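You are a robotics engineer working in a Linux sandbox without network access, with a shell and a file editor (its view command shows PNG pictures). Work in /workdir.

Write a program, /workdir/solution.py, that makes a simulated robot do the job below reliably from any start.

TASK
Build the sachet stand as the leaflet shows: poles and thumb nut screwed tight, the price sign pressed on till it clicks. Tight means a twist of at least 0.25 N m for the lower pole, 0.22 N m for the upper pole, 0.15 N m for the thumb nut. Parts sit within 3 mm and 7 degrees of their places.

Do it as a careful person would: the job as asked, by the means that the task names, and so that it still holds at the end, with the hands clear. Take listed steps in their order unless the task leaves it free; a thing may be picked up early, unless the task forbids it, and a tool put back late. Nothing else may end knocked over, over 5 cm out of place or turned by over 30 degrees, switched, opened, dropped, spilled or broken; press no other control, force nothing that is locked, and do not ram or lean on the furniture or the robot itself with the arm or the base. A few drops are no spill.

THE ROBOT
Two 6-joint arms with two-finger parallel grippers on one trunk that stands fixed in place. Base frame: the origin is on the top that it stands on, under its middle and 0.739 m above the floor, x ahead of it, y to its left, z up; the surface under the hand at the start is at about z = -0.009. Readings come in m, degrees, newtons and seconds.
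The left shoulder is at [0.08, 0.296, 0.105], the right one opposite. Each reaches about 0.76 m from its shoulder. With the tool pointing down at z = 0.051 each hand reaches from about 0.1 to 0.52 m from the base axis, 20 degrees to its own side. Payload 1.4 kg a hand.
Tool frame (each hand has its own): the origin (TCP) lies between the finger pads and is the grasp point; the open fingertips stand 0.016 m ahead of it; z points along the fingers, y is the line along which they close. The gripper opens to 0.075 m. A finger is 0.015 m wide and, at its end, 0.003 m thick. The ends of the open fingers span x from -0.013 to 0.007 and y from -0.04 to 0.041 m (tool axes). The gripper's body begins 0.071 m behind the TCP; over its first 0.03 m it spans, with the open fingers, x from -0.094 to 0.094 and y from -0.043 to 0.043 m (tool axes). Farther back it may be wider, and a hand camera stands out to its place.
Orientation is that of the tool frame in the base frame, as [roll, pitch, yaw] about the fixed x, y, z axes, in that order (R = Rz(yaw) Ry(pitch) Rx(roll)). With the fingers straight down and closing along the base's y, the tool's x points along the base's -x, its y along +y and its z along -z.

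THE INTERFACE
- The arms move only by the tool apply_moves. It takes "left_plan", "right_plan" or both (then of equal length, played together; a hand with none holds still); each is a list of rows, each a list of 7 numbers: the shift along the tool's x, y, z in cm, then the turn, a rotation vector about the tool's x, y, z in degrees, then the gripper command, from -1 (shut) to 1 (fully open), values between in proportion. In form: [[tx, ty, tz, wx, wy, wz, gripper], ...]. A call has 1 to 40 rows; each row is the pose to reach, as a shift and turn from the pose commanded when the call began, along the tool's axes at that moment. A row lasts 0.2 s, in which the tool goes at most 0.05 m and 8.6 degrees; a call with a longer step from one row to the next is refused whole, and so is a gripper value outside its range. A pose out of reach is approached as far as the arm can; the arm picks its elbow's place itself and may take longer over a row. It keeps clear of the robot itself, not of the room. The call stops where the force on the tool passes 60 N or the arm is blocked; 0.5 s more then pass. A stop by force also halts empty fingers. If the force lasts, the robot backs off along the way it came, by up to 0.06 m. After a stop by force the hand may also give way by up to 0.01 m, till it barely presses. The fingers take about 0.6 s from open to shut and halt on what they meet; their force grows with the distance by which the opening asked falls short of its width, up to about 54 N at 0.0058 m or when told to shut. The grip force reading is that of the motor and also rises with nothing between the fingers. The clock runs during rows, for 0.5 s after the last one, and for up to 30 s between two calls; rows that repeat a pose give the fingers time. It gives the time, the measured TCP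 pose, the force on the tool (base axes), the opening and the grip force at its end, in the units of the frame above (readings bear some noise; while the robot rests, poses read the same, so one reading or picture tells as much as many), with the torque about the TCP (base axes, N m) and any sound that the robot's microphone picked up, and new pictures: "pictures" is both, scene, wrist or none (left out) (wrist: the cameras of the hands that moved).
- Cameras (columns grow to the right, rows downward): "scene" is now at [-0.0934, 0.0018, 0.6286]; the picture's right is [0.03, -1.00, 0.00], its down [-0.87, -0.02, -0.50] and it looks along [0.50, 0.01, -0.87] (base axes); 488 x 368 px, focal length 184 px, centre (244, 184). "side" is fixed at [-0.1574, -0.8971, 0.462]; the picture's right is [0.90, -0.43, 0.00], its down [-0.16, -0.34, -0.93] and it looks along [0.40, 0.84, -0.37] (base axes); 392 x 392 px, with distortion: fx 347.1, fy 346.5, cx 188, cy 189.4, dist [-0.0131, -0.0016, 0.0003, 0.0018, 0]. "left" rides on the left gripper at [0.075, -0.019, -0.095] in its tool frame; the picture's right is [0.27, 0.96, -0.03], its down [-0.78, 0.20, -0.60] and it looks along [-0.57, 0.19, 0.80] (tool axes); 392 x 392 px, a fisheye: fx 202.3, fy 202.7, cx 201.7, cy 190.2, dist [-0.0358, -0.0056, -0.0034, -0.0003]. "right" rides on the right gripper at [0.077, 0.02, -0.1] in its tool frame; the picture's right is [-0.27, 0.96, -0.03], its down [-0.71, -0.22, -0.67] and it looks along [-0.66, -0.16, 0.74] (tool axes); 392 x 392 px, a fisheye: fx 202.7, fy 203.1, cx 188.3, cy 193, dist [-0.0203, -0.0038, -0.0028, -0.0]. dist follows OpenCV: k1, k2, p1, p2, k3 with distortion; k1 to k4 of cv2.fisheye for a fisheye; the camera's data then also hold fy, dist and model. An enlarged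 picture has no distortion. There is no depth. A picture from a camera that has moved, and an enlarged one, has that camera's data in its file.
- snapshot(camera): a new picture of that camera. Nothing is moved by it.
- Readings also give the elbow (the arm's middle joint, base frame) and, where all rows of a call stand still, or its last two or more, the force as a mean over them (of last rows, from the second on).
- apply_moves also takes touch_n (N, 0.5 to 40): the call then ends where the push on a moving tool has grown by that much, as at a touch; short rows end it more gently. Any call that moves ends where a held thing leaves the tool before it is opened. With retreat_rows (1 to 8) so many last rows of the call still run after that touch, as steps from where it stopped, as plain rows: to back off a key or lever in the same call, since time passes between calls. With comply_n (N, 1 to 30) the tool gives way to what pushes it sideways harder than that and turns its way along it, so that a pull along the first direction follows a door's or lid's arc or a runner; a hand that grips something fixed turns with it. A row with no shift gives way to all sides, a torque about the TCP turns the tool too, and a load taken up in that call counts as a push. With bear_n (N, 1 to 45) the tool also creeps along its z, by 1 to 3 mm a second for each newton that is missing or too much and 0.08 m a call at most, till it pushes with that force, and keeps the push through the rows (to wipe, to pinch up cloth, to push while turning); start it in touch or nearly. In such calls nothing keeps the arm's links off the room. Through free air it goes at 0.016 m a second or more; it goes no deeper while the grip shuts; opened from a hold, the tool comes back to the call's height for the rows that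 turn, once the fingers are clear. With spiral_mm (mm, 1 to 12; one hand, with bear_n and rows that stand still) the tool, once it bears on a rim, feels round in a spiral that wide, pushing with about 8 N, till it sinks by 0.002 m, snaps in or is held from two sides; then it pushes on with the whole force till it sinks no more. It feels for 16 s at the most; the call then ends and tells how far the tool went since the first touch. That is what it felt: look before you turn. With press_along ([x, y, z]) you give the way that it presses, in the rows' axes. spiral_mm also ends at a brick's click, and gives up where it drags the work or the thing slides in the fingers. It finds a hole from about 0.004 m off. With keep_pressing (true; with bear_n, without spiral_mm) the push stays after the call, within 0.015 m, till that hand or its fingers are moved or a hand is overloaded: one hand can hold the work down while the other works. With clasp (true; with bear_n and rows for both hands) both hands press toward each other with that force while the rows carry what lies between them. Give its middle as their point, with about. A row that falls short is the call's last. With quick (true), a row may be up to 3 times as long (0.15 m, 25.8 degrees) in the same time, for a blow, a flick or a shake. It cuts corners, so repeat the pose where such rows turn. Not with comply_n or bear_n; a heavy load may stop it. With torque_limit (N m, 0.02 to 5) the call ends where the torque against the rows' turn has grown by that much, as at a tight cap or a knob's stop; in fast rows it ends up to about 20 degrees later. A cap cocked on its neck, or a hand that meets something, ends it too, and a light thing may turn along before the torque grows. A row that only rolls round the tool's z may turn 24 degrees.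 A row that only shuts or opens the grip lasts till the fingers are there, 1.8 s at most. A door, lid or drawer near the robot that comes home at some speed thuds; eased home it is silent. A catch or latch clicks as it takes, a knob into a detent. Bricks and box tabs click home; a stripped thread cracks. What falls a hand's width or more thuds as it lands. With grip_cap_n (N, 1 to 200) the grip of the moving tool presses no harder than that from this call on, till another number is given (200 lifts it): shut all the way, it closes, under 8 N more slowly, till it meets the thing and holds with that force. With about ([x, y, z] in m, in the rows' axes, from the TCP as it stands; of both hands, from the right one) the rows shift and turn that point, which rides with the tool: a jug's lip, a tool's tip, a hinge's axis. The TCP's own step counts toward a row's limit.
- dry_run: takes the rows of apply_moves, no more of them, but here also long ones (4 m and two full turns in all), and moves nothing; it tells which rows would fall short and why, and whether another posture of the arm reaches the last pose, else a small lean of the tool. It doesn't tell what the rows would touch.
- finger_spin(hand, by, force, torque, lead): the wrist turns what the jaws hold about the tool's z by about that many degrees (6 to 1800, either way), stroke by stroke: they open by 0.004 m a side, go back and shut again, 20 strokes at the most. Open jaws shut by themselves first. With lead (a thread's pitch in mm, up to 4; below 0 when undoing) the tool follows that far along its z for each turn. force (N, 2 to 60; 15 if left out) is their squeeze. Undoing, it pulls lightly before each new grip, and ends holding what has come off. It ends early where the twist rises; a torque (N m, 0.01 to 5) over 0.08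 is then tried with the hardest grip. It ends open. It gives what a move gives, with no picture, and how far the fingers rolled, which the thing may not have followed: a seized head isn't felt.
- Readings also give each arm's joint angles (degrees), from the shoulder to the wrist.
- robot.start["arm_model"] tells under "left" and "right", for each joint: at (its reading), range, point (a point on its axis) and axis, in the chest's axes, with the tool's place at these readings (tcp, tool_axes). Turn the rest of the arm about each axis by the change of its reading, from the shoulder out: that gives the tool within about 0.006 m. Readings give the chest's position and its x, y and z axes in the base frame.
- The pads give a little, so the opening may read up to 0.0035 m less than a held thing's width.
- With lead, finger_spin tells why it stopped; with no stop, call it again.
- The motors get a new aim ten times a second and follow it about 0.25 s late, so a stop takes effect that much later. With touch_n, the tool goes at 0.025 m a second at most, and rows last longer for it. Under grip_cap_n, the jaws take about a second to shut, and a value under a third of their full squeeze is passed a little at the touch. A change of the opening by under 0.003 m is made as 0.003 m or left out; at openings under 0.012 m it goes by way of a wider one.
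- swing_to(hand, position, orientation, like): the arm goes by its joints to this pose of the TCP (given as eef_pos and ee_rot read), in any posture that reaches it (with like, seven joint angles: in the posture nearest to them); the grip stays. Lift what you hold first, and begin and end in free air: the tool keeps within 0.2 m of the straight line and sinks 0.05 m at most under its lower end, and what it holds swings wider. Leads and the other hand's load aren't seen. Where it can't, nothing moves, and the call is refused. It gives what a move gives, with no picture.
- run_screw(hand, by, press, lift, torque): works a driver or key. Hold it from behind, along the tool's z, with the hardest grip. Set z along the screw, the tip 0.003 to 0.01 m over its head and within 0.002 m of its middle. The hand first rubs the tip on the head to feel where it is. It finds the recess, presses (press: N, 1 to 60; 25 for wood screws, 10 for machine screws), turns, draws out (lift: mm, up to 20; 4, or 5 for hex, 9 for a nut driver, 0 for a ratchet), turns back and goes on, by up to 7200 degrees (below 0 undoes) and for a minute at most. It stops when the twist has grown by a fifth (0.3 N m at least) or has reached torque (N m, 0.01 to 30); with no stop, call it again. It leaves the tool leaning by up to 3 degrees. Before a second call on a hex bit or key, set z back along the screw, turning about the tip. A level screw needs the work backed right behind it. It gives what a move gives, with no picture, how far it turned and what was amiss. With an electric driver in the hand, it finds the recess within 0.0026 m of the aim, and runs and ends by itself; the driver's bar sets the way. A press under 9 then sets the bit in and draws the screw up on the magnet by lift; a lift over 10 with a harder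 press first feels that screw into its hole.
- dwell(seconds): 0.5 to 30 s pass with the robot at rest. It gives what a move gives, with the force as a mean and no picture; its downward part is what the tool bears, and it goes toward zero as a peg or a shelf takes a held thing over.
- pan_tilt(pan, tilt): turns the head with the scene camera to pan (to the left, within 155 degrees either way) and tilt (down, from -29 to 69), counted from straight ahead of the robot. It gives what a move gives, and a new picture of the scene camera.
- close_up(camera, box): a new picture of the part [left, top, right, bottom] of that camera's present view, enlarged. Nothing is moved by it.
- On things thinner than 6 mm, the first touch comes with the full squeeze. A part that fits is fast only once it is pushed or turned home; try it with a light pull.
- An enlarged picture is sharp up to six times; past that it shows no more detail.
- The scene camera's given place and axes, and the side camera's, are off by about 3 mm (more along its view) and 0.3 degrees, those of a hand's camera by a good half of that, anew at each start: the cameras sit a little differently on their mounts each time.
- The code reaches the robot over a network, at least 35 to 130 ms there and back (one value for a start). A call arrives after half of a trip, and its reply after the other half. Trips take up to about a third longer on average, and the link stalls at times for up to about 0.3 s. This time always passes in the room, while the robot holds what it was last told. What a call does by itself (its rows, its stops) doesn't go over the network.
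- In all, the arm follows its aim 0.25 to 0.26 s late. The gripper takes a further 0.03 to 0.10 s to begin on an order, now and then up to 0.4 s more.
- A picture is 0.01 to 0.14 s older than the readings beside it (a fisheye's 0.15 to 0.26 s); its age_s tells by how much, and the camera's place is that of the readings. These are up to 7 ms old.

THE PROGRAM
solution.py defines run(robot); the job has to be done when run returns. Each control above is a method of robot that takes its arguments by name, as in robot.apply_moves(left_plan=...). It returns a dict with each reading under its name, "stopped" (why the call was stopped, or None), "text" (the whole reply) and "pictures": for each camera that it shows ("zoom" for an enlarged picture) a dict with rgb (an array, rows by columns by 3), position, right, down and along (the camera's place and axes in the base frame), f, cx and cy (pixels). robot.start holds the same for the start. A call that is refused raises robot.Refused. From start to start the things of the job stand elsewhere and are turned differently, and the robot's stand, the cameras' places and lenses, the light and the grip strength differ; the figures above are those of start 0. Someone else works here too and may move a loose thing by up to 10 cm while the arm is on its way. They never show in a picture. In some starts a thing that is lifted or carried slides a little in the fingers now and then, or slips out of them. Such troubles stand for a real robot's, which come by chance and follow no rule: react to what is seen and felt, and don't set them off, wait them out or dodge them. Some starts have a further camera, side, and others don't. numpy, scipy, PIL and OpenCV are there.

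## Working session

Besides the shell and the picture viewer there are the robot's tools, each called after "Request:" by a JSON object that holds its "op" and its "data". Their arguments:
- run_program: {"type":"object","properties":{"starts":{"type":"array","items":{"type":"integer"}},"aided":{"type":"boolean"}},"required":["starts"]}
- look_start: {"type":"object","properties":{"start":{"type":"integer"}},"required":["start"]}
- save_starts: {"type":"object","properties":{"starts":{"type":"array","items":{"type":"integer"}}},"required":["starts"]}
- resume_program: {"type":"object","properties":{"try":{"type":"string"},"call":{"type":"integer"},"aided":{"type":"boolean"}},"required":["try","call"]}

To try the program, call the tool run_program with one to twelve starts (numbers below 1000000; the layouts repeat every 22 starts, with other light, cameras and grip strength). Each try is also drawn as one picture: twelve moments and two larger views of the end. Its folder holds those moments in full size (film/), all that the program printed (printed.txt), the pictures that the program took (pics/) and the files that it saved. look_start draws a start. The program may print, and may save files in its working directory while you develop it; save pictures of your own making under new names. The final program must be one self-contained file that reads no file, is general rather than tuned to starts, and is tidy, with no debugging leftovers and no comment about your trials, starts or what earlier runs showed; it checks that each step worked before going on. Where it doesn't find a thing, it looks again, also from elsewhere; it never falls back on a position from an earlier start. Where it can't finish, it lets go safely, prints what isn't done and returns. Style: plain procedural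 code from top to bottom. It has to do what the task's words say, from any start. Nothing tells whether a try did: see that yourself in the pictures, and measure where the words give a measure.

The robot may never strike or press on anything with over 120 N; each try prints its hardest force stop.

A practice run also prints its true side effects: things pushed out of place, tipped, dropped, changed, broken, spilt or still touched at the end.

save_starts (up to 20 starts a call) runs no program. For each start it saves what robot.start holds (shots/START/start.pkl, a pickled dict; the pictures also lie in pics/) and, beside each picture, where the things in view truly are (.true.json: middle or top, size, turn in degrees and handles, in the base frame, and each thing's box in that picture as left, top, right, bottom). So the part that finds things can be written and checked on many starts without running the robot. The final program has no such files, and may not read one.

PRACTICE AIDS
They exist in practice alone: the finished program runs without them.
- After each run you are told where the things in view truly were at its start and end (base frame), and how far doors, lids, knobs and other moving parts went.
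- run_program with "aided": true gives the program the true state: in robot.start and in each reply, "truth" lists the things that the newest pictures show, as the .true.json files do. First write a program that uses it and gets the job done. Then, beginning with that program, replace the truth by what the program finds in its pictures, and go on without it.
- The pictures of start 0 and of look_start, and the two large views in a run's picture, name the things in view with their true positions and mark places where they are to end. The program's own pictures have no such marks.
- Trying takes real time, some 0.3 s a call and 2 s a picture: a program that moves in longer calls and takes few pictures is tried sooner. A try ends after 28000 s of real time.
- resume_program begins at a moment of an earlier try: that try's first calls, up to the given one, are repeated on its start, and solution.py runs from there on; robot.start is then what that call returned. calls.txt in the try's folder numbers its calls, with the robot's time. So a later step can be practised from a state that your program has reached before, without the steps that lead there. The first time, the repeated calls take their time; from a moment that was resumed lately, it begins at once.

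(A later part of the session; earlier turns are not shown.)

Request:
{"op": "run_program", "data": {"starts": [154,155,156,179,158,159,160,161,162,163,164,165]}}

```text
start 154: the program ran to its end; ended at 2232 s after 1293 calls; force stops 0; side effects: none; picture: runs/042_start154/film.png
truly, at the start (base frame, m): stand foot middle [0.367, -0.145, 0.012], turned 101.0 degrees; collar middle [0.339, 0.037, -0.002], turned -59.0 degrees; slotted hub middle [0.352, 0.192, 0.002], turned -12.0 degrees; hook arm middle [0.099, 0.002, 0.004], turned 108.0 degrees; hook arm middle [0.166, -0.24, 0.004], turned -36.0 degrees; hook arm middle [0.249, -0.004, 0.004], turned -110.0 degrees; hook arm middle [0.221, 0.103, 0.004], turned -138.0 degrees; hook arm middle [0.139, -0.024, 0.004], turned -87.0 degrees; hook arm middle [0.466, 0.037, 0.004], turned -115.0 degrees; hub cover middle [0.413, -0.403, -0.005], turned 106.0 degrees; lower pole middle [0.209, -0.133, 0.004], turned -123.0 degrees; upper pole middle [0.492, -0.244, 0.054], turned -118.0 degrees; thumb nut middle [0.262, -0.29, -0.003], turned 159.0 degrees; price sign middle [0.176, -0.353, 0.008], turned 105.0 degrees; rosette middle [0.347, -0.512, 0.0], turned -44.0 degrees; rosette middle [0.428, -0.551, 0.0], turned -125.0 degrees
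truly, at the end (base frame, m): stand foot middle [0.365, -0.144, 0.012], turned 88.0 degrees; collar middle [0.364, -0.145, 0.016], turned -109.0 degrees; slotted hub middle [0.365, -0.144, 0.181], turned -127.0 degrees; hook arm middle [0.345, -0.096, 0.186], turned 113.0 degrees; hook arm middle [0.417, -0.151, 0.186], turned -7.0 degrees; hook arm middle [0.333, -0.186, 0.186], turned -127.0 degrees; hook arm middle [0.385, -0.192, 0.186], turned -67.0 degrees; hook arm middle [0.313, -0.137, 0.186], turned 173.0 degrees; hook arm middle [0.397, -0.103, 0.186], turned 53.0 degrees; hub cover middle [0.364, -0.145, 0.196], turned 147.0 degrees; lower pole middle [0.365, -0.144, 0.065], turned -75.0 degrees; upper pole middle [0.365, -0.144, 0.159], turned -67.0 degrees; thumb nut middle [0.365, -0.144, 0.206], turned -63.0 degrees; price sign middle [0.365, -0.144, 0.229], turned -169.0 degrees; plug-in bulb middle [0.213, -0.498, 0.001], turned -106.0 degrees; plug-in bulb middle [0.164, -0.479, 0.001], turned -46.0 degrees
The sachet stand is built.

start 155: the program ran to its end; ended at 2956 s after 2116 calls; force stops 0; side effects: none; picture: runs/042_start155/film.png
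truly, at the start (base frame, m): stand foot middle [0.356, -0.074, 0.021], turned -109.0 degrees; collar middle [0.266, -0.25, 0.007], turned 112.0 degrees; slotted hub middle [0.125, -0.102, 0.011], turned -50.0 degrees; hook arm middle [0.185, 0.233, 0.013], turned -139.0 degrees; hook arm middle [0.253, -0.006, 0.013], turned -112.0 degrees; hook arm middle [0.471, -0.119, 0.013], turned -94.0 degrees; hook arm middle [0.419, 0.125, 0.013], turned -54.0 degrees; hook arm middle [0.468, 0.135, 0.013], turned 105.0 degrees; hook arm middle [0.336, 0.178, 0.013], turned -99.0 degrees; hub cover middle [0.35, -0.327, 0.004], turned -42.0 degrees; lower pole middle [0.279, 0.189, 0.012], turned -79.0 degrees; upper pole middle [0.494, -0.227, 0.064], turned -125.0 degrees; thumb nut middle [0.18, 0.108, 0.006], turned 137.0 degrees; price sign middle [0.265, 0.101, 0.016], turned -103.0 degrees; rosette middle [0.423, -0.403, 0.008], turned -97.0 degrees; rosette middle [0.349, -0.422, 0.008], turned -113.0 degrees
truly, at the end (base frame, m): stand foot middle [0.356, -0.074, 0.021], turned -113.0 degrees; collar middle [0.356, -0.074, 0.025], turned 116.0 degrees; slotted hub middle [0.356, -0.073, 0.193], turned 121.0 degrees; hook arm middle [0.329, -0.028, 0.199], turned 121.0 degrees; hook arm middle [0.303, -0.074, 0.199], turned -179.0 degrees; hook arm middle [0.382, -0.027, 0.199], turned 61.0 degrees; hook arm middle [0.33, -0.12, 0.199], turned -119.0 degrees; hook arm middle [0.41, -0.072, 0.199], turned 1.0 degrees; hook arm middle [0.384, -0.119, 0.199], turned -59.0 degrees; hub cover middle [0.356, -0.074, 0.209], turned -2.0 degrees; lower pole middle [0.356, -0.074, 0.075], turned -57.0 degrees; upper pole middle [0.356, -0.074, 0.172], turned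 60.0 degrees; thumb nut middle [0.356, -0.074, 0.22], turned 83.0 degrees; price sign middle [0.265, 0.101, 0.016], turned -103.0 degrees; plug-in bulb middle [0.276, -0.426, 0.008], turned -112.0 degrees; rosette middle [0.349, -0.422, 0.008], turned -113.0 degrees
Not done: nut
Not done: sign

start 156: the program ran to its end; ended at 3632 s after 2842 calls; force stops 0; side effects: none; picture: runs/042_start156/film.png
truly, at the start (base frame, m): stand foot middle [0.371, 0.047, 0.012], turned -172.0 degrees; collar middle [0.151, 0.058, -0.002], turned 178.0 degrees; slotted hub middle [0.162, -0.141, 0.002], turned 58.0 degrees; hook arm middle [0.354, 0.425, 0.004], turned -123.0 degrees; hook arm middle [0.456, 0.203, 0.004], turned -83.0 degrees; hook arm middle [0.186, 0.465, 0.004], turned 78.0 degrees; hook arm middle [0.088, 0.146, 0.004], turned -147.0 degrees; hook arm middle [0.481, 0.333, 0.004], turned 88.0 degrees; hook arm middle [0.234, 0.256, 0.004], turned 121.0 degrees; hub cover middle [0.348, -0.164, -0.005], turned -125.0 degrees; lower pole middle [0.298, 0.254, 0.004], turned 91.0 degrees; upper pole middle [0.446, -0.1, 0.055], turned -101.0 degrees; thumb nut middle [0.368, 0.271, -0.003], turned 95.0 degrees; price sign middle [0.165, 0.384, 0.008], turned 168.0 degrees; rosette middle [0.329, -0.27, -0.001], turned -77.0 degrees; rosette middle [0.418, -0.366, -0.001], turned -63.0 degrees
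truly, at the end (base frame, m): stand foot middle [0.369, 0.047, 0.012], turned -179.0 degrees; collar middle [0.368, 0.048, 0.016], turned -168.0 degrees; slotted hub middle [0.368, 0.047, 0.184], turned 98.0 degrees; hook arm middle [0.354, 0.425, 0.004], turned -123.0 degrees; hook arm middle [0.456, 0.203, 0.004], turned -83.0 degrees; hook arm middle [0.186, 0.465, 0.004], turned 78.0 degrees; hook arm middle [0.264, -0.037, 0.004], turned 104.0 degrees; hook arm middle [0.481, 0.333, 0.004], turned 88.0 degrees; hook arm middle [0.234, 0.256, 0.004], turned 121.0 degrees; hub cover middle [0.348, -0.164, -0.005], turned -125.0 degrees; lower pole middle [0.369, 0.047, 0.066], turned 48.0 degrees; upper pole middle [0.369, 0.047, 0.162], turned 168.0 degrees; thumb nut middle [0.368, 0.271, -0.003], turned 95.0 degrees; price sign middle [0.165, 0.384, 0.008], turned 168.0 degrees; plug-in bulb middle [0.299, -0.354, -0.001], turned -67.0 degrees; plug-in bulb middle [0.261, -0.303, -0.001], turned -84.0 degrees
Not done: hook 1
Not done: hook 2
Not done: hook 3
Not done: hook 4
Not done: hook 5
Not done: hook 6
Not done: cover
Not done: nut
Not done: sign

start 179: the program ran to its end; ended at 1818 s after 1017 calls; force stops 0; side effects: none; picture: runs/042_start179/film.png
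truly, at the start (base frame, m): stand foot middle [0.332, 0.036, 0.019], turned -105.0 degrees; collar middle [0.309, -0.144, 0.006], turned 61.0 degrees; slotted hub middle [0.454, 0.003, 0.01], turned -74.0 degrees; hook arm middle [0.481, 0.215, 0.012], turned -41.0 degrees; hook arm middle [0.119, 0.01, 0.012], turned -37.0 degrees; hook arm middle [0.475, 0.152, 0.012], turned -171.0 degrees; hook arm middle [0.509, 0.384, 0.012], turned -112.0 degrees; hook arm middle [0.269, -0.272, 0.012], turned 78.0 degrees; hook arm middle [0.127, 0.279, 0.012], turned 76.0 degrees; hub cover middle [0.18, -0.091, 0.003], turned 179.0 degrees; lower pole middle [0.328, 0.356, 0.011], turned -124.0 degrees; upper pole middle [0.396, -0.136, 0.061], turned -145.0 degrees; thumb nut middle [0.175, 0.056, 0.005], turned -174.0 degrees; price sign middle [0.256, 0.152, 0.015], turned 84.0 degrees; rosette middle [0.405, -0.412, 0.007], turned -71.0 degrees; rosette middle [0.304, -0.375, 0.007], turned -83.0 degrees
truly, at the end (base frame, m): stand foot middle [0.328, 0.035, 0.019], turned -115.0 degrees; collar middle [0.328, 0.036, 0.023], turned 50.0 degrees; slotted hub middle [0.328, 0.036, 0.188], turned -136.0 degrees; hook arm middle [0.34, -0.015, 0.193], turned -76.0 degrees; hook arm middle [0.278, 0.05, 0.193], turned 164.0 degrees; hook arm middle [0.29, -0.001, 0.193], turned -136.0 degrees; hook arm middle [0.365, 0.072, 0.193], turned 44.0 degrees; hook arm middle [0.378, 0.021, 0.193], turned -16.0 degrees; hook arm middle [0.315, 0.086, 0.193], turned 104.0 degrees; hub cover middle [0.327, 0.035, 0.203], turned -147.0 degrees; lower pole middle [0.328, 0.035, 0.072], turned 1.0 degrees; upper pole middle [0.328, 0.035, 0.167], turned 100.0 degrees; thumb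 nut middle [0.328, 0.035, 0.214], turned 49.0 degrees; price sign middle [0.328, 0.035, 0.236], turned 113.0 degrees; plug-in bulb middle [0.232, -0.369, 0.007], turned -128.0 degrees; rosette middle [0.304, -0.375, 0.007], turned -83.0 degrees
The sachet stand is built.

start 158: the program ran to its end; ended at 1923 s after 1194 calls; force stops 0; side effects: none; picture: runs/042_start158/film.png
truly, at the start (base frame, m): stand foot middle [0.419, -0.12, 0.021], turned -100.0 degrees; collar middle [0.379, -0.434, 0.007], turned 12.0 degrees; slotted hub middle [0.204, -0.366, 0.011], turned -137.0 degrees; hook arm middle [0.286, -0.089, 0.013], turned -143.0 degrees; hook arm middle [0.138, 0.137, 0.013], turned -122.0 degrees; hook arm middle [0.209, -0.013, 0.013], turned 45.0 degrees; hook arm middle [0.441, 0.246, 0.013], turned -58.0 degrees; hook arm middle [0.321, 0.022, 0.013], turned 141.0 degrees; hook arm middle [0.51, 0.135, 0.013], turned 81.0 degrees; hub cover middle [0.416, 0.041, 0.004], turned -80.0 degrees; lower pole middle [0.272, -0.259, 0.012], turned 12.0 degrees; upper pole middle [0.365, -0.276, 0.062], turned -97.0 degrees; thumb nut middle [0.177, -0.172, 0.006], turned 108.0 degrees; price sign middle [0.416, 0.133, 0.016], turned 130.0 degrees; rosette middle [0.306, -0.471, 0.008], turned -130.0 degrees; rosette middle [0.413, -0.513, 0.008], turned -77.0 degrees
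truly, at the end (base frame, m): stand foot middle [0.409, -0.108, 0.021], turned -172.0 degrees; collar middle [0.409, -0.107, 0.024], turned -21.0 degrees; slotted hub middle [0.409, -0.108, 0.187], turned 109.0 degrees; hook arm middle [0.358, -0.098, 0.193], turned 169.0 degrees; hook arm middle [0.443, -0.069, 0.193], turned 49.0 degrees; hook arm middle [0.426, -0.157, 0.193], turned -71.0 degrees; hook arm middle [0.46, -0.118, 0.193], turned -11.0 degrees; hook arm middle [0.375, -0.147, 0.193], turned -131.0 degrees; hook arm middle [0.392, -0.059, 0.193], turned 109.0 degrees; hub cover middle [0.409, -0.108, 0.202], turned -57.0 degrees; lower pole middle [0.409, -0.108, 0.072], turned 54.0 degrees; upper pole middle [0.409, -0.108, 0.166], turned -89.0 degrees; thumb nut middle [0.409, -0.108, 0.213], turned -68.0 degrees; price sign middle [0.409, -0.108, 0.235], turned 110.0 degrees; plug-in bulb middle [0.205, -0.442, 0.009], turned -75.0 degrees; plug-in bulb middle [0.242, -0.454, 0.009], turned -75.0 degrees
The sachet stand is built.

start 159: the program ran to its end; ended at 2029 s after 1136 calls; force stops 0; side effects: none; picture: runs/042_start159/film.png
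truly, at the start (base frame, m): stand foot middle [0.407, 0.215, 0.019], turned -123.0 degrees; collar middle [0.464, 0.496, 0.004], turned 82.0 degrees; slotted hub middle [0.36, 0.56, 0.008], turned -62.0 degrees; hook arm middle [0.242, 0.278, 0.011], turned -126.0 degrees; hook arm middle [0.12, 0.435, 0.011], turned 14.0 degrees; hook arm middle [0.191, 0.483, 0.011], turned 104.0 degrees; hook arm middle [0.273, 0.361, 0.011], turned 160.0 degrees; hook arm middle [0.243, 0.576, 0.011], turned 145.0 degrees; hook arm middle [0.487, 0.411, 0.011], turned -7.0 degrees; hub cover middle [0.24, 0.028, 0.001], turned -170.0 degrees; lower pole middle [0.542, -0.029, 0.01], turned 138.0 degrees; upper pole middle [0.41, 0.03, 0.064], turned -90.0 degrees; thumb nut middle [0.337, 0.014, 0.003], turned -51.0 degrees; price sign middle [0.251, 0.168, 0.014], turned -49.0 degrees; rosette middle [0.416, -0.289, 0.005], turned -75.0 degrees; rosette middle [0.48, -0.256, 0.005], turned -74.0 degrees
truly, at the end (base frame, m): stand foot middle [0.406, 0.215, 0.019], turned -127.0 degrees; collar middle [0.405, 0.215, 0.023], turned 19.0 degrees; slotted hub middle [0.406, 0.214, 0.2], turned -163.0 degrees; hook arm middle [0.353, 0.198, 0.206], turned -163.0 degrees; hook arm middle [0.448, 0.176, 0.206], turned -43.0 degrees; hook arm middle [0.46, 0.231, 0.206], turned 17.0 degrees; hook arm middle [0.394, 0.16, 0.206], turned -103.0 degrees; hook arm middle [0.419, 0.269, 0.206], turned 77.0 degrees; hook arm middle [0.365, 0.252, 0.206], turned 137.0 degrees; hub cover middle [0.406, 0.214, 0.216], turned -137.0 degrees; lower pole middle [0.406, 0.215, 0.075], turned 70.0 degrees; upper pole middle [0.406, 0.215, 0.177], turned 167.0 degrees; thumb nut middle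 [0.406, 0.215, 0.228], turned -88.0 degrees; price sign middle [0.406, 0.215, 0.253], turned 11.0 degrees; plug-in bulb middle [0.241, -0.279, 0.005], turned -73.0 degrees; rosette middle [0.313, -0.249, 0.005], turned -68.0 degrees
The sachet stand is built.

start 160: the program ran to its end; ended at 1940 s after 1058 calls; force stops 0; side effects: none; picture: runs/042_start160/film.png
truly, at the start (base frame, m): stand foot middle [0.353, -0.087, 0.013], turned 174.0 degrees; collar middle [0.466, 0.035, -0.001], turned -162.0 degrees; slotted hub middle [0.168, -0.355, 0.003], turned 28.0 degrees; hook arm middle [0.165, 0.036, 0.005], turned 169.0 degrees; hook arm middle [0.204, -0.039, 0.005], turned 69.0 degrees; hook arm middle [0.452, -0.192, 0.005], turned -76.0 degrees; hook arm middle [0.179, 0.149, 0.005], turned 54.0 degrees; hook arm middle [0.324, 0.369, 0.005], turned -85.0 degrees; hook arm middle [0.361, 0.083, 0.005], turned -72.0 degrees; hub cover middle [0.221, -0.208, -0.005], turned 27.0 degrees; lower pole middle [0.437, 0.177, 0.004], turned 137.0 degrees; upper pole middle [0.368, -0.227, 0.059], turned -92.0 degrees; thumb nut middle [0.283, 0.107, -0.003], turned 143.0 degrees; price sign middle [0.517, 0.229, 0.009], turned -167.0 degrees; rosette middle [0.419, -0.432, -0.001], turned -60.0 degrees; rosette middle [0.254, -0.433, -0.001], turned -112.0 degrees
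truly, at the end (base frame, m): stand foot middle [0.353, -0.087, 0.013], turned 170.0 degrees; collar middle [0.353, -0.087, 0.018], turned 146.0 degrees; slotted hub middle [0.353, -0.087, 0.195], turned 64.0 degrees; hook arm middle [0.409, -0.083, 0.201], turned 4.0 degrees; hook arm middle [0.297, -0.091, 0.201], turned -176.0 degrees; hook arm middle [0.377, -0.036, 0.201], turned 64.0 degrees; hook arm middle [0.328, -0.138, 0.201], turned -116.0 degrees; hook arm middle [0.321, -0.04, 0.201], turned 124.0 degrees; hook arm middle [0.384, -0.133, 0.201], turned -56.0 degrees; hub cover middle [0.353, -0.087, 0.211], turned -9.0 degrees; lower pole middle [0.353, -0.087, 0.07], turned 140.0 degrees; upper pole middle [0.353, -0.087, 0.172], turned -168.0 degrees; thumb nut middle [0.353, -0.087, 0.223], turned -110.0 degrees; price sign middle [0.353, -0.087, 0.247], turned -173.0 degrees; rosette middle [0.254, -0.433, -0.001], turned -112.0 degrees; plug-in bulb middle [0.179, -0.423, 0.0], turned -99.0 degrees
The sachet stand is built.

start 161: the program ran to its end; ended at 2201 s after 1182 calls; force stops 0; side effects: none; picture: runs/042_start161/film.png
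truly, at the start (base frame, m): stand foot middle [0.359, 0.176, 0.013], turned 102.0 degrees; collar middle [0.422, 0.326, -0.001], turned -143.0 degrees; slotted hub middle [0.203, -0.013, 0.003], turned -167.0 degrees; hook arm middle [0.213, 0.136, 0.005], turned 148.0 degrees; hook arm middle [0.499, -0.07, 0.005], turned -92.0 degrees; hook arm middle [0.371, 0.433, 0.005], turned 83.0 degrees; hook arm middle [0.424, 0.476, 0.005], turned 128.0 degrees; hook arm middle [0.156, 0.222, 0.005], turned 155.0 degrees; hook arm middle [0.087, 0.46, 0.005], turned -22.0 degrees; hub cover middle [0.372, -0.142, -0.004], turned 43.0 degrees; lower pole middle [0.325, 0.306, 0.005], turned -38.0 degrees; upper pole middle [0.44, 0.01, 0.058], turned -50.0 degrees; thumb nut middle [0.371, -0.023, -0.002], turned -79.0 degrees; price sign middle [0.44, 0.576, 0.009], turned 141.0 degrees; rosette middle [0.451, -0.269, 0.0], turned -99.0 degrees; rosette middle [0.408, -0.352, 0.0], turned -146.0 degrees
truly, at the end (base frame, m): stand foot middle [0.359, 0.178, 0.013], turned 81.0 degrees; collar middle [0.359, 0.178, 0.018], turned 166.0 degrees; slotted hub middle [0.359, 0.178, 0.19], turned -177.0 degrees; hook arm middle [0.389, 0.132, 0.196], turned -57.0 degrees; hook arm middle [0.414, 0.181, 0.196], turned 3.0 degrees; hook arm middle [0.305, 0.175, 0.196], turned -177.0 degrees; hook arm middle [0.334, 0.129, 0.196], turned -117.0 degrees; hook arm middle [0.33, 0.224, 0.196], turned 123.0 degrees; hook arm middle [0.384, 0.227, 0.196], turned 63.0 degrees; hub cover middle [0.359, 0.178, 0.206], turned 80.0 degrees; lower pole middle [0.359, 0.178, 0.068], turned 128.0 degrees; upper pole middle [0.359, 0.178, 0.168], turned 131.0 degrees; thumb nut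 middle [0.359, 0.178, 0.217], turned -173.0 degrees; price sign middle [0.359, 0.178, 0.241], turned 89.0 degrees; plug-in bulb middle [0.295, -0.304, 0.001], turned -139.0 degrees; plug-in bulb middle [0.224, -0.314, 0.001], turned -46.0 degrees
The sachet stand is built.

start 162: the program ran to its end; ended at 1941 s after 1099 calls; force stops 0; side effects: none; picture: runs/042_start162/film.png
truly, at the start (base frame, m): stand foot middle [0.383, 0.069, 0.018], turned -68.0 degrees; collar middle [0.1, -0.164, 0.004], turned 142.0 degrees; slotted hub middle [0.233, -0.299, 0.008], turned -40.0 degrees; hook arm middle [0.105, 0.033, 0.01], turned -129.0 degrees; hook arm middle [0.195, 0.074, 0.01], turned 163.0 degrees; hook arm middle [0.234, 0.03, 0.01], turned 6.0 degrees; hook arm middle [0.15, 0.188, 0.01], turned -13.0 degrees; hook arm middle [0.16, 0.273, 0.01], turned -149.0 degrees; hook arm middle [0.321, 0.216, 0.01], turned -124.0 degrees; hub cover middle [0.363, -0.294, 0.0], turned 93.0 degrees; lower pole middle [0.249, -0.142, 0.009], turned -152.0 degrees; upper pole middle [0.363, -0.153, 0.063], turned -102.0 degrees; thumb nut middle [0.464, 0.215, 0.003], turned -129.0 degrees; price sign middle [0.276, 0.356, 0.013], turned 178.0 degrees; rosette middle [0.456, -0.359, 0.005], turned -140.0 degrees; rosette middle [0.375, -0.393, 0.005], turned -64.0 degrees
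truly, at the end (base frame, m): stand foot middle [0.385, 0.087, 0.018], turned 169.0 degrees; collar middle [0.385, 0.087, 0.022], turned 89.0 degrees; slotted hub middle [0.385, 0.087, 0.196], turned -78.0 degrees; hook arm middle [0.396, 0.033, 0.202], turned -78.0 degrees; hook arm middle [0.332, 0.104, 0.202], turned 162.0 degrees; hook arm middle [0.437, 0.07, 0.202], turned -18.0 degrees; hook arm middle [0.373, 0.141, 0.202], turned 102.0 degrees; hook arm middle [0.426, 0.124, 0.202], turned 42.0 degrees; hook arm middle [0.344, 0.05, 0.202], turned -138.0 degrees; hub cover middle [0.385, 0.087, 0.212], turned 149.0 degrees; lower pole middle [0.385, 0.087, 0.074], turned -1.0 degrees; upper pole middle [0.385, 0.087, 0.174], turned 24.0 degrees; thumb nut middle [0.385, 0.087, 0.223], turned 52.0 degrees; price sign middle [0.385, 0.087, 0.247], turned 114.0 degrees; plug-in bulb middle [0.243, -0.36, 0.006], turned -118.0 degrees; plug-in bulb middle [0.313, -0.389, 0.006], turned -49.0 degrees
The sachet stand is built.

start 163: the program ran to its end; ended at 1745 s after 953 calls; force stops 0; side effects: none; picture: runs/042_start163/film.png
truly, at the start (base frame, m): stand foot middle [0.338, -0.039, 0.014], turned 92.0 degrees; collar middle [0.108, -0.189, 0.0], turned 176.0 degrees; slotted hub middle [0.234, -0.133, 0.004], turned -2.0 degrees; hook arm middle [0.298, 0.354, 0.006], turned -6.0 degrees; hook arm middle [0.167, -0.038, 0.006], turned -26.0 degrees; hook arm middle [0.23, 0.027, 0.006], turned -85.0 degrees; hook arm middle [0.382, 0.196, 0.006], turned -65.0 degrees; hook arm middle [0.002, -0.167, 0.006], turned -16.0 degrees; hook arm middle [0.209, 0.19, 0.006], turned -69.0 degrees; hub cover middle [0.22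, -0.286, -0.002], turned 66.0 degrees; lower pole middle [0.298, 0.24, 0.006], turned -172.0 degrees; upper pole middle [0.324, -0.147, 0.054], turned -101.0 degrees; thumb nut middle [0.169, 0.072, 0.0], turned -88.0 degrees; price sign middle [0.425, 0.253, 0.009], turned -81.0 degrees; rosette middle [0.33, -0.393, 0.002], turned -65.0 degrees; rosette middle [0.343, -0.474, 0.002], turned -77.0 degrees
truly, at the end (base frame, m): stand foot middle [0.337, -0.042, 0.014], turned 82.0 degrees; collar middle [0.337, -0.043, 0.018], turned 166.0 degrees; slotted hub middle [0.337, -0.042, 0.175], turned -1.0 degrees; hook arm middle [0.287, -0.041, 0.18], turned 179.0 degrees; hook arm middle [0.363, 0.001, 0.18], turned 59.0 degrees; hook arm middle [0.361, -0.086, 0.18], turned -61.0 degrees; hook arm middle [0.387, -0.043, 0.18], turned -1.0 degrees; hook arm middle [0.313, 0.002, 0.18], turned 119.0 degrees; hook arm middle [0.311, -0.084, 0.18], turned -121.0 degrees; hub cover middle [0.337, -0.042, 0.189], turned 176.0 degrees; lower pole middle [0.337, -0.042, 0.064], turned -170.0 degrees; upper pole middle [0.337, -0.042, 0.155], turned -76.0 degrees; thumb nut middle [0.337, -0.042, 0.2], turned 133.0 degrees; price sign middle [0.337, -0.042, 0.222], turned -105.0 degrees; rosette middle [0.33, -0.393, 0.002], turned -65.0 degrees; rosette middle [0.252, -0.454, 0.002], turned -39.0 degrees
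The sachet stand is built.

start 164: the program ran to its end; ended at 2409 s after 1158 calls; force stops 0; side effects: none; picture: runs/042_start164/film.png
truly, at the start (base frame, m): stand foot middle [0.361, -0.006, 0.02], turned -114.0 degrees; collar middle [0.405, 0.236, 0.006], turned -22.0 degrees; slotted hub middle [0.25, -0.225, 0.01], turned 160.0 degrees; hook arm middle [0.447, 0.14, 0.012], turned 150.0 degrees; hook arm middle [0.165, 0.289, 0.012], turned 75.0 degrees; hook arm middle [0.249, 0.062, 0.012], turned 77.0 degrees; hook arm middle [0.34, 0.189, 0.012], turned 32.0 degrees; hook arm middle [0.481, 0.042, 0.012], turned 69.0 degrees; hook arm middle [0.241, 0.184, 0.012], turned -34.0 degrees; hub cover middle [0.138, 0.116, 0.003], turned -60.0 degrees; lower pole middle [0.381, 0.348, 0.011], turned 75.0 degrees; upper pole middle [0.411, -0.149, 0.061], turned -89.0 degrees; thumb nut middle [0.426, -0.266, 0.005], turned 44.0 degrees; price sign middle [0.504, 0.296, 0.015], turned -136.0 degrees; rosette middle [0.409, -0.393, 0.007], turned -72.0 degrees; rosette middle [0.278, -0.308, 0.007], turned -144.0 degrees
truly, at the end (base frame, m): stand foot middle [0.289, -0.049, 0.02], turned -142.0 degrees; collar middle [0.289, -0.048, 0.023], turned 124.0 degrees; slotted hub middle [0.289, -0.049, 0.185], turned 67.0 degrees; hook arm middle [0.269, -0.096, 0.19], turned -113.0 degrees; hook arm middle [0.258, -0.008, 0.19], turned 127.0 degrees; hook arm middle [0.32, -0.089, 0.19], turned -53.0 degrees; hook arm middle [0.34, -0.042, 0.19], turned 7.0 degrees; hook arm middle [0.309, -0.001, 0.19], turned 67.0 degrees; hook arm middle [0.238, -0.055, 0.19], turned -173.0 degrees; hub cover middle [0.289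, -0.049, 0.199], turned -103.0 degrees; lower pole middle [0.289, -0.049, 0.071], turned 9.0 degrees; upper pole middle [0.289, -0.049, 0.164], turned -127.0 degrees; thumb nut middle [0.289, -0.049, 0.21], turned 16.0 degrees; price sign middle [0.289, -0.049, 0.232], turned 42.0 degrees; rosette middle [0.278, -0.308, 0.007], turned -144.0 degrees; plug-in bulb middle [0.177, -0.38, 0.008], turned -68.0 degrees
The sachet stand is built.

start 165: the program ran to its end; ended at 1887 s after 1089 calls; force stops 0; side effects: none; picture: runs/042_start165/film.png
truly, at the start (base frame, m): stand foot middle [0.331, 0.045, 0.016], turned -79.0 degrees; collar middle [0.347, 0.255, 0.001], turned -59.0 degrees; slotted hub middle [0.23, 0.322, 0.005], turned 36.0 degrees; hook arm middle [0.171, 0.033, 0.008], turned 122.0 degrees; hook arm middle [0.437, -0.171, 0.008], turned 24.0 degrees; hook arm middle [0.219, 0.107, 0.008], turned -98.0 degrees; hook arm middle [0.373, 0.403, 0.008], turned -66.0 degrees; hook arm middle [0.347, 0.191, 0.008], turned -32.0 degrees; hook arm middle [0.412, 0.249, 0.008], turned 84.0 degrees; hub cover middle [0.326, -0.297, -0.002], turned -41.0 degrees; lower pole middle [0.44, 0.081, 0.007], turned 96.0 degrees; upper pole middle [0.415, -0.029, 0.06], turned -114.0 degrees; thumb nut middle [0.148, -0.245, 0.0], turned -78.0 degrees; price sign middle [0.311, -0.125, 0.011], turned 45.0 degrees; rosette middle [0.411, -0.349, 0.002], turned -99.0 degrees; rosette middle [0.37, -0.402, 0.002], turned -66.0 degrees
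truly, at the end (base frame, m): stand foot middle [0.331, 0.045, 0.016], turned -80.0 degrees; collar middle [0.332, 0.045, 0.02], turned -128.0 degrees; slotted hub middle [0.332, 0.045, 0.195], turned -20.0 degrees; hook arm middle [0.29, 0.01, 0.201], turned -140.0 degrees; hook arm middle [0.322, 0.1, 0.201], turned 100.0 degrees; hook arm middle [0.384, 0.027, 0.201], turned -20.0 degrees; hook arm middle [0.341, -0.009, 0.201], turned -80.0 degrees; hook arm middle [0.279, 0.064, 0.201], turned 160.0 degrees; hook arm middle [0.374, 0.082, 0.201], turned 40.0 degrees; hub cover middle [0.332, 0.045, 0.211], turned -31.0 degrees; lower pole middle [0.331, 0.045, 0.071], turned 177.0 degrees; upper pole middle [0.331, 0.045, 0.172], turned -72.0 degrees; thumb nut middle [0.331, 0.045, 0.222], turned 92.0 degrees; price sign middle [0.331, 0.045, 0.247], turned 11.0 degrees; plug-in bulb middle [0.249, -0.368, 0.002], turned -104.0 degrees; plug-in bulb middle [0.186, -0.353, 0.002], turned -115.0 degrees
The sachet stand is built.
```

```bash
cd /workdir; head -c 600 runs/042_start155/calls.txt; echo; for s in 155 156; do ls runs/042_start$s/pics | wc -l; ls runs/042_start$s/pics | tail -3; done; awk 'NR>1000 && NR<1300' runs/042_start155/calls.txt | cut -c1-70 | awk '{print $1,$4,$5,$6}' | cut -c1-40 | tr '\n' ';' | cut -c1-1500
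```

```text
1 3.0 s apply_moves
2 5.8 s apply_moves
3 6.8 s pan_tilt
4 6.9 s close_up
5 7.0 s close_up
6 7.0 s close_up
7 7.1 s close_up
8 7.1 s close_up
9 7.2 s close_up
10 7.3 s close_up
11 7.3 s close_up
12 30.5 s swing_to
13 31.3 s swing_to
14 38.1 s apply_moves
15 41.5 s apply_moves
16 41.5 s close_up
17 41.7 s close_up
18 41.8 s close_up
19 41.9 s close_up
20 48.3 s apply_moves
21 53.5 s apply_moves
22 53.5 s close_up
23 53.7 s close_up
24 53.8 s close_up
25 53.9 s close_up
26 59.3 s apply_moves
27 59.4 s close_up
28 59.5 s close_up
29 59.5 s close_up
30 59.6 s close_up
31 66.0 s apply_moves
32 68.8
2734
998_zoom.png
999_zoom.json
999_zoom.png
3872
998_zoom.png
999_zoom.json
999_zoom.png
1001 close_up  ;1002 close_up  ;1003 close_up  ;1004 close_up  ;1005 close_up  ;1006 close_up  ;1007 close_up  ;1008 close_up  ;1009 close_up  ;1010 apply_moves  ;1011 close_up  ;1012 apply_moves  ;1013 dry_run  ;1014 dry_run  ;1015 close_up  ;1016 apply_moves  ;1017 apply_moves  ;1018 close_up  ;1019 close_up  ;1020 close_up  ;1021 close_up  ;1022 close_up  ;1023 close_up  ;1024 close_up  ;1025 close_up  ;1026 apply_moves  ;1027 apply_moves  ;1028 close_up  ;1029 close_up  ;1030 close_up  ;1031 close_up  ;1032 close_up  ;1033 close_up  ;1034 close_up  ;1035 close_up  ;1036 apply_moves  ;1037 close_up  ;1038 close_up  ;1039 close_up  ;1040 close_up  ;1041 close_up  ;1042 close_up  ;1043 close_up  ;1044 close_up  ;1045 close_up  ;1046 apply_moves  ;1047 apply_moves  ;1048 close_up  ;1049 close_up  ;1050 close_up  ;1051 close_up  ;1052 close_up  ;1053 close_up  ;1054 close_up  ;1055 close_up  ;1056 close_up  ;1057 apply_moves  ;1058 close_up  ;1059 close_up  ;1060 close_up  ;1061 close_up  ;1062 close_up  ;1063 close_up  ;1064 close_up  ;1065 close_up  ;1066 close_up  ;1067 apply_moves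  ;1068 close_up  ;1069 close_up  ;1070 close_up  ;1071 close_up  ;1072 close_up  ;1073 close_up  ;1074 close_up  ;1075 close_up  ;1076 close_up  ;1077 apply_moves  ;1078 close_up  ;1079 close_up  ;1080 close_up  ;1081 close_up  ;1082 close_up  ;1083 close_up  ;1084 close_up  ;1085 close_up  ;1086 close_up  ;1087 apply_moves  ;1088 close_up  ;1089 close_up  ;1090 close_up  ;1091 close_up  ;1092 cl
```

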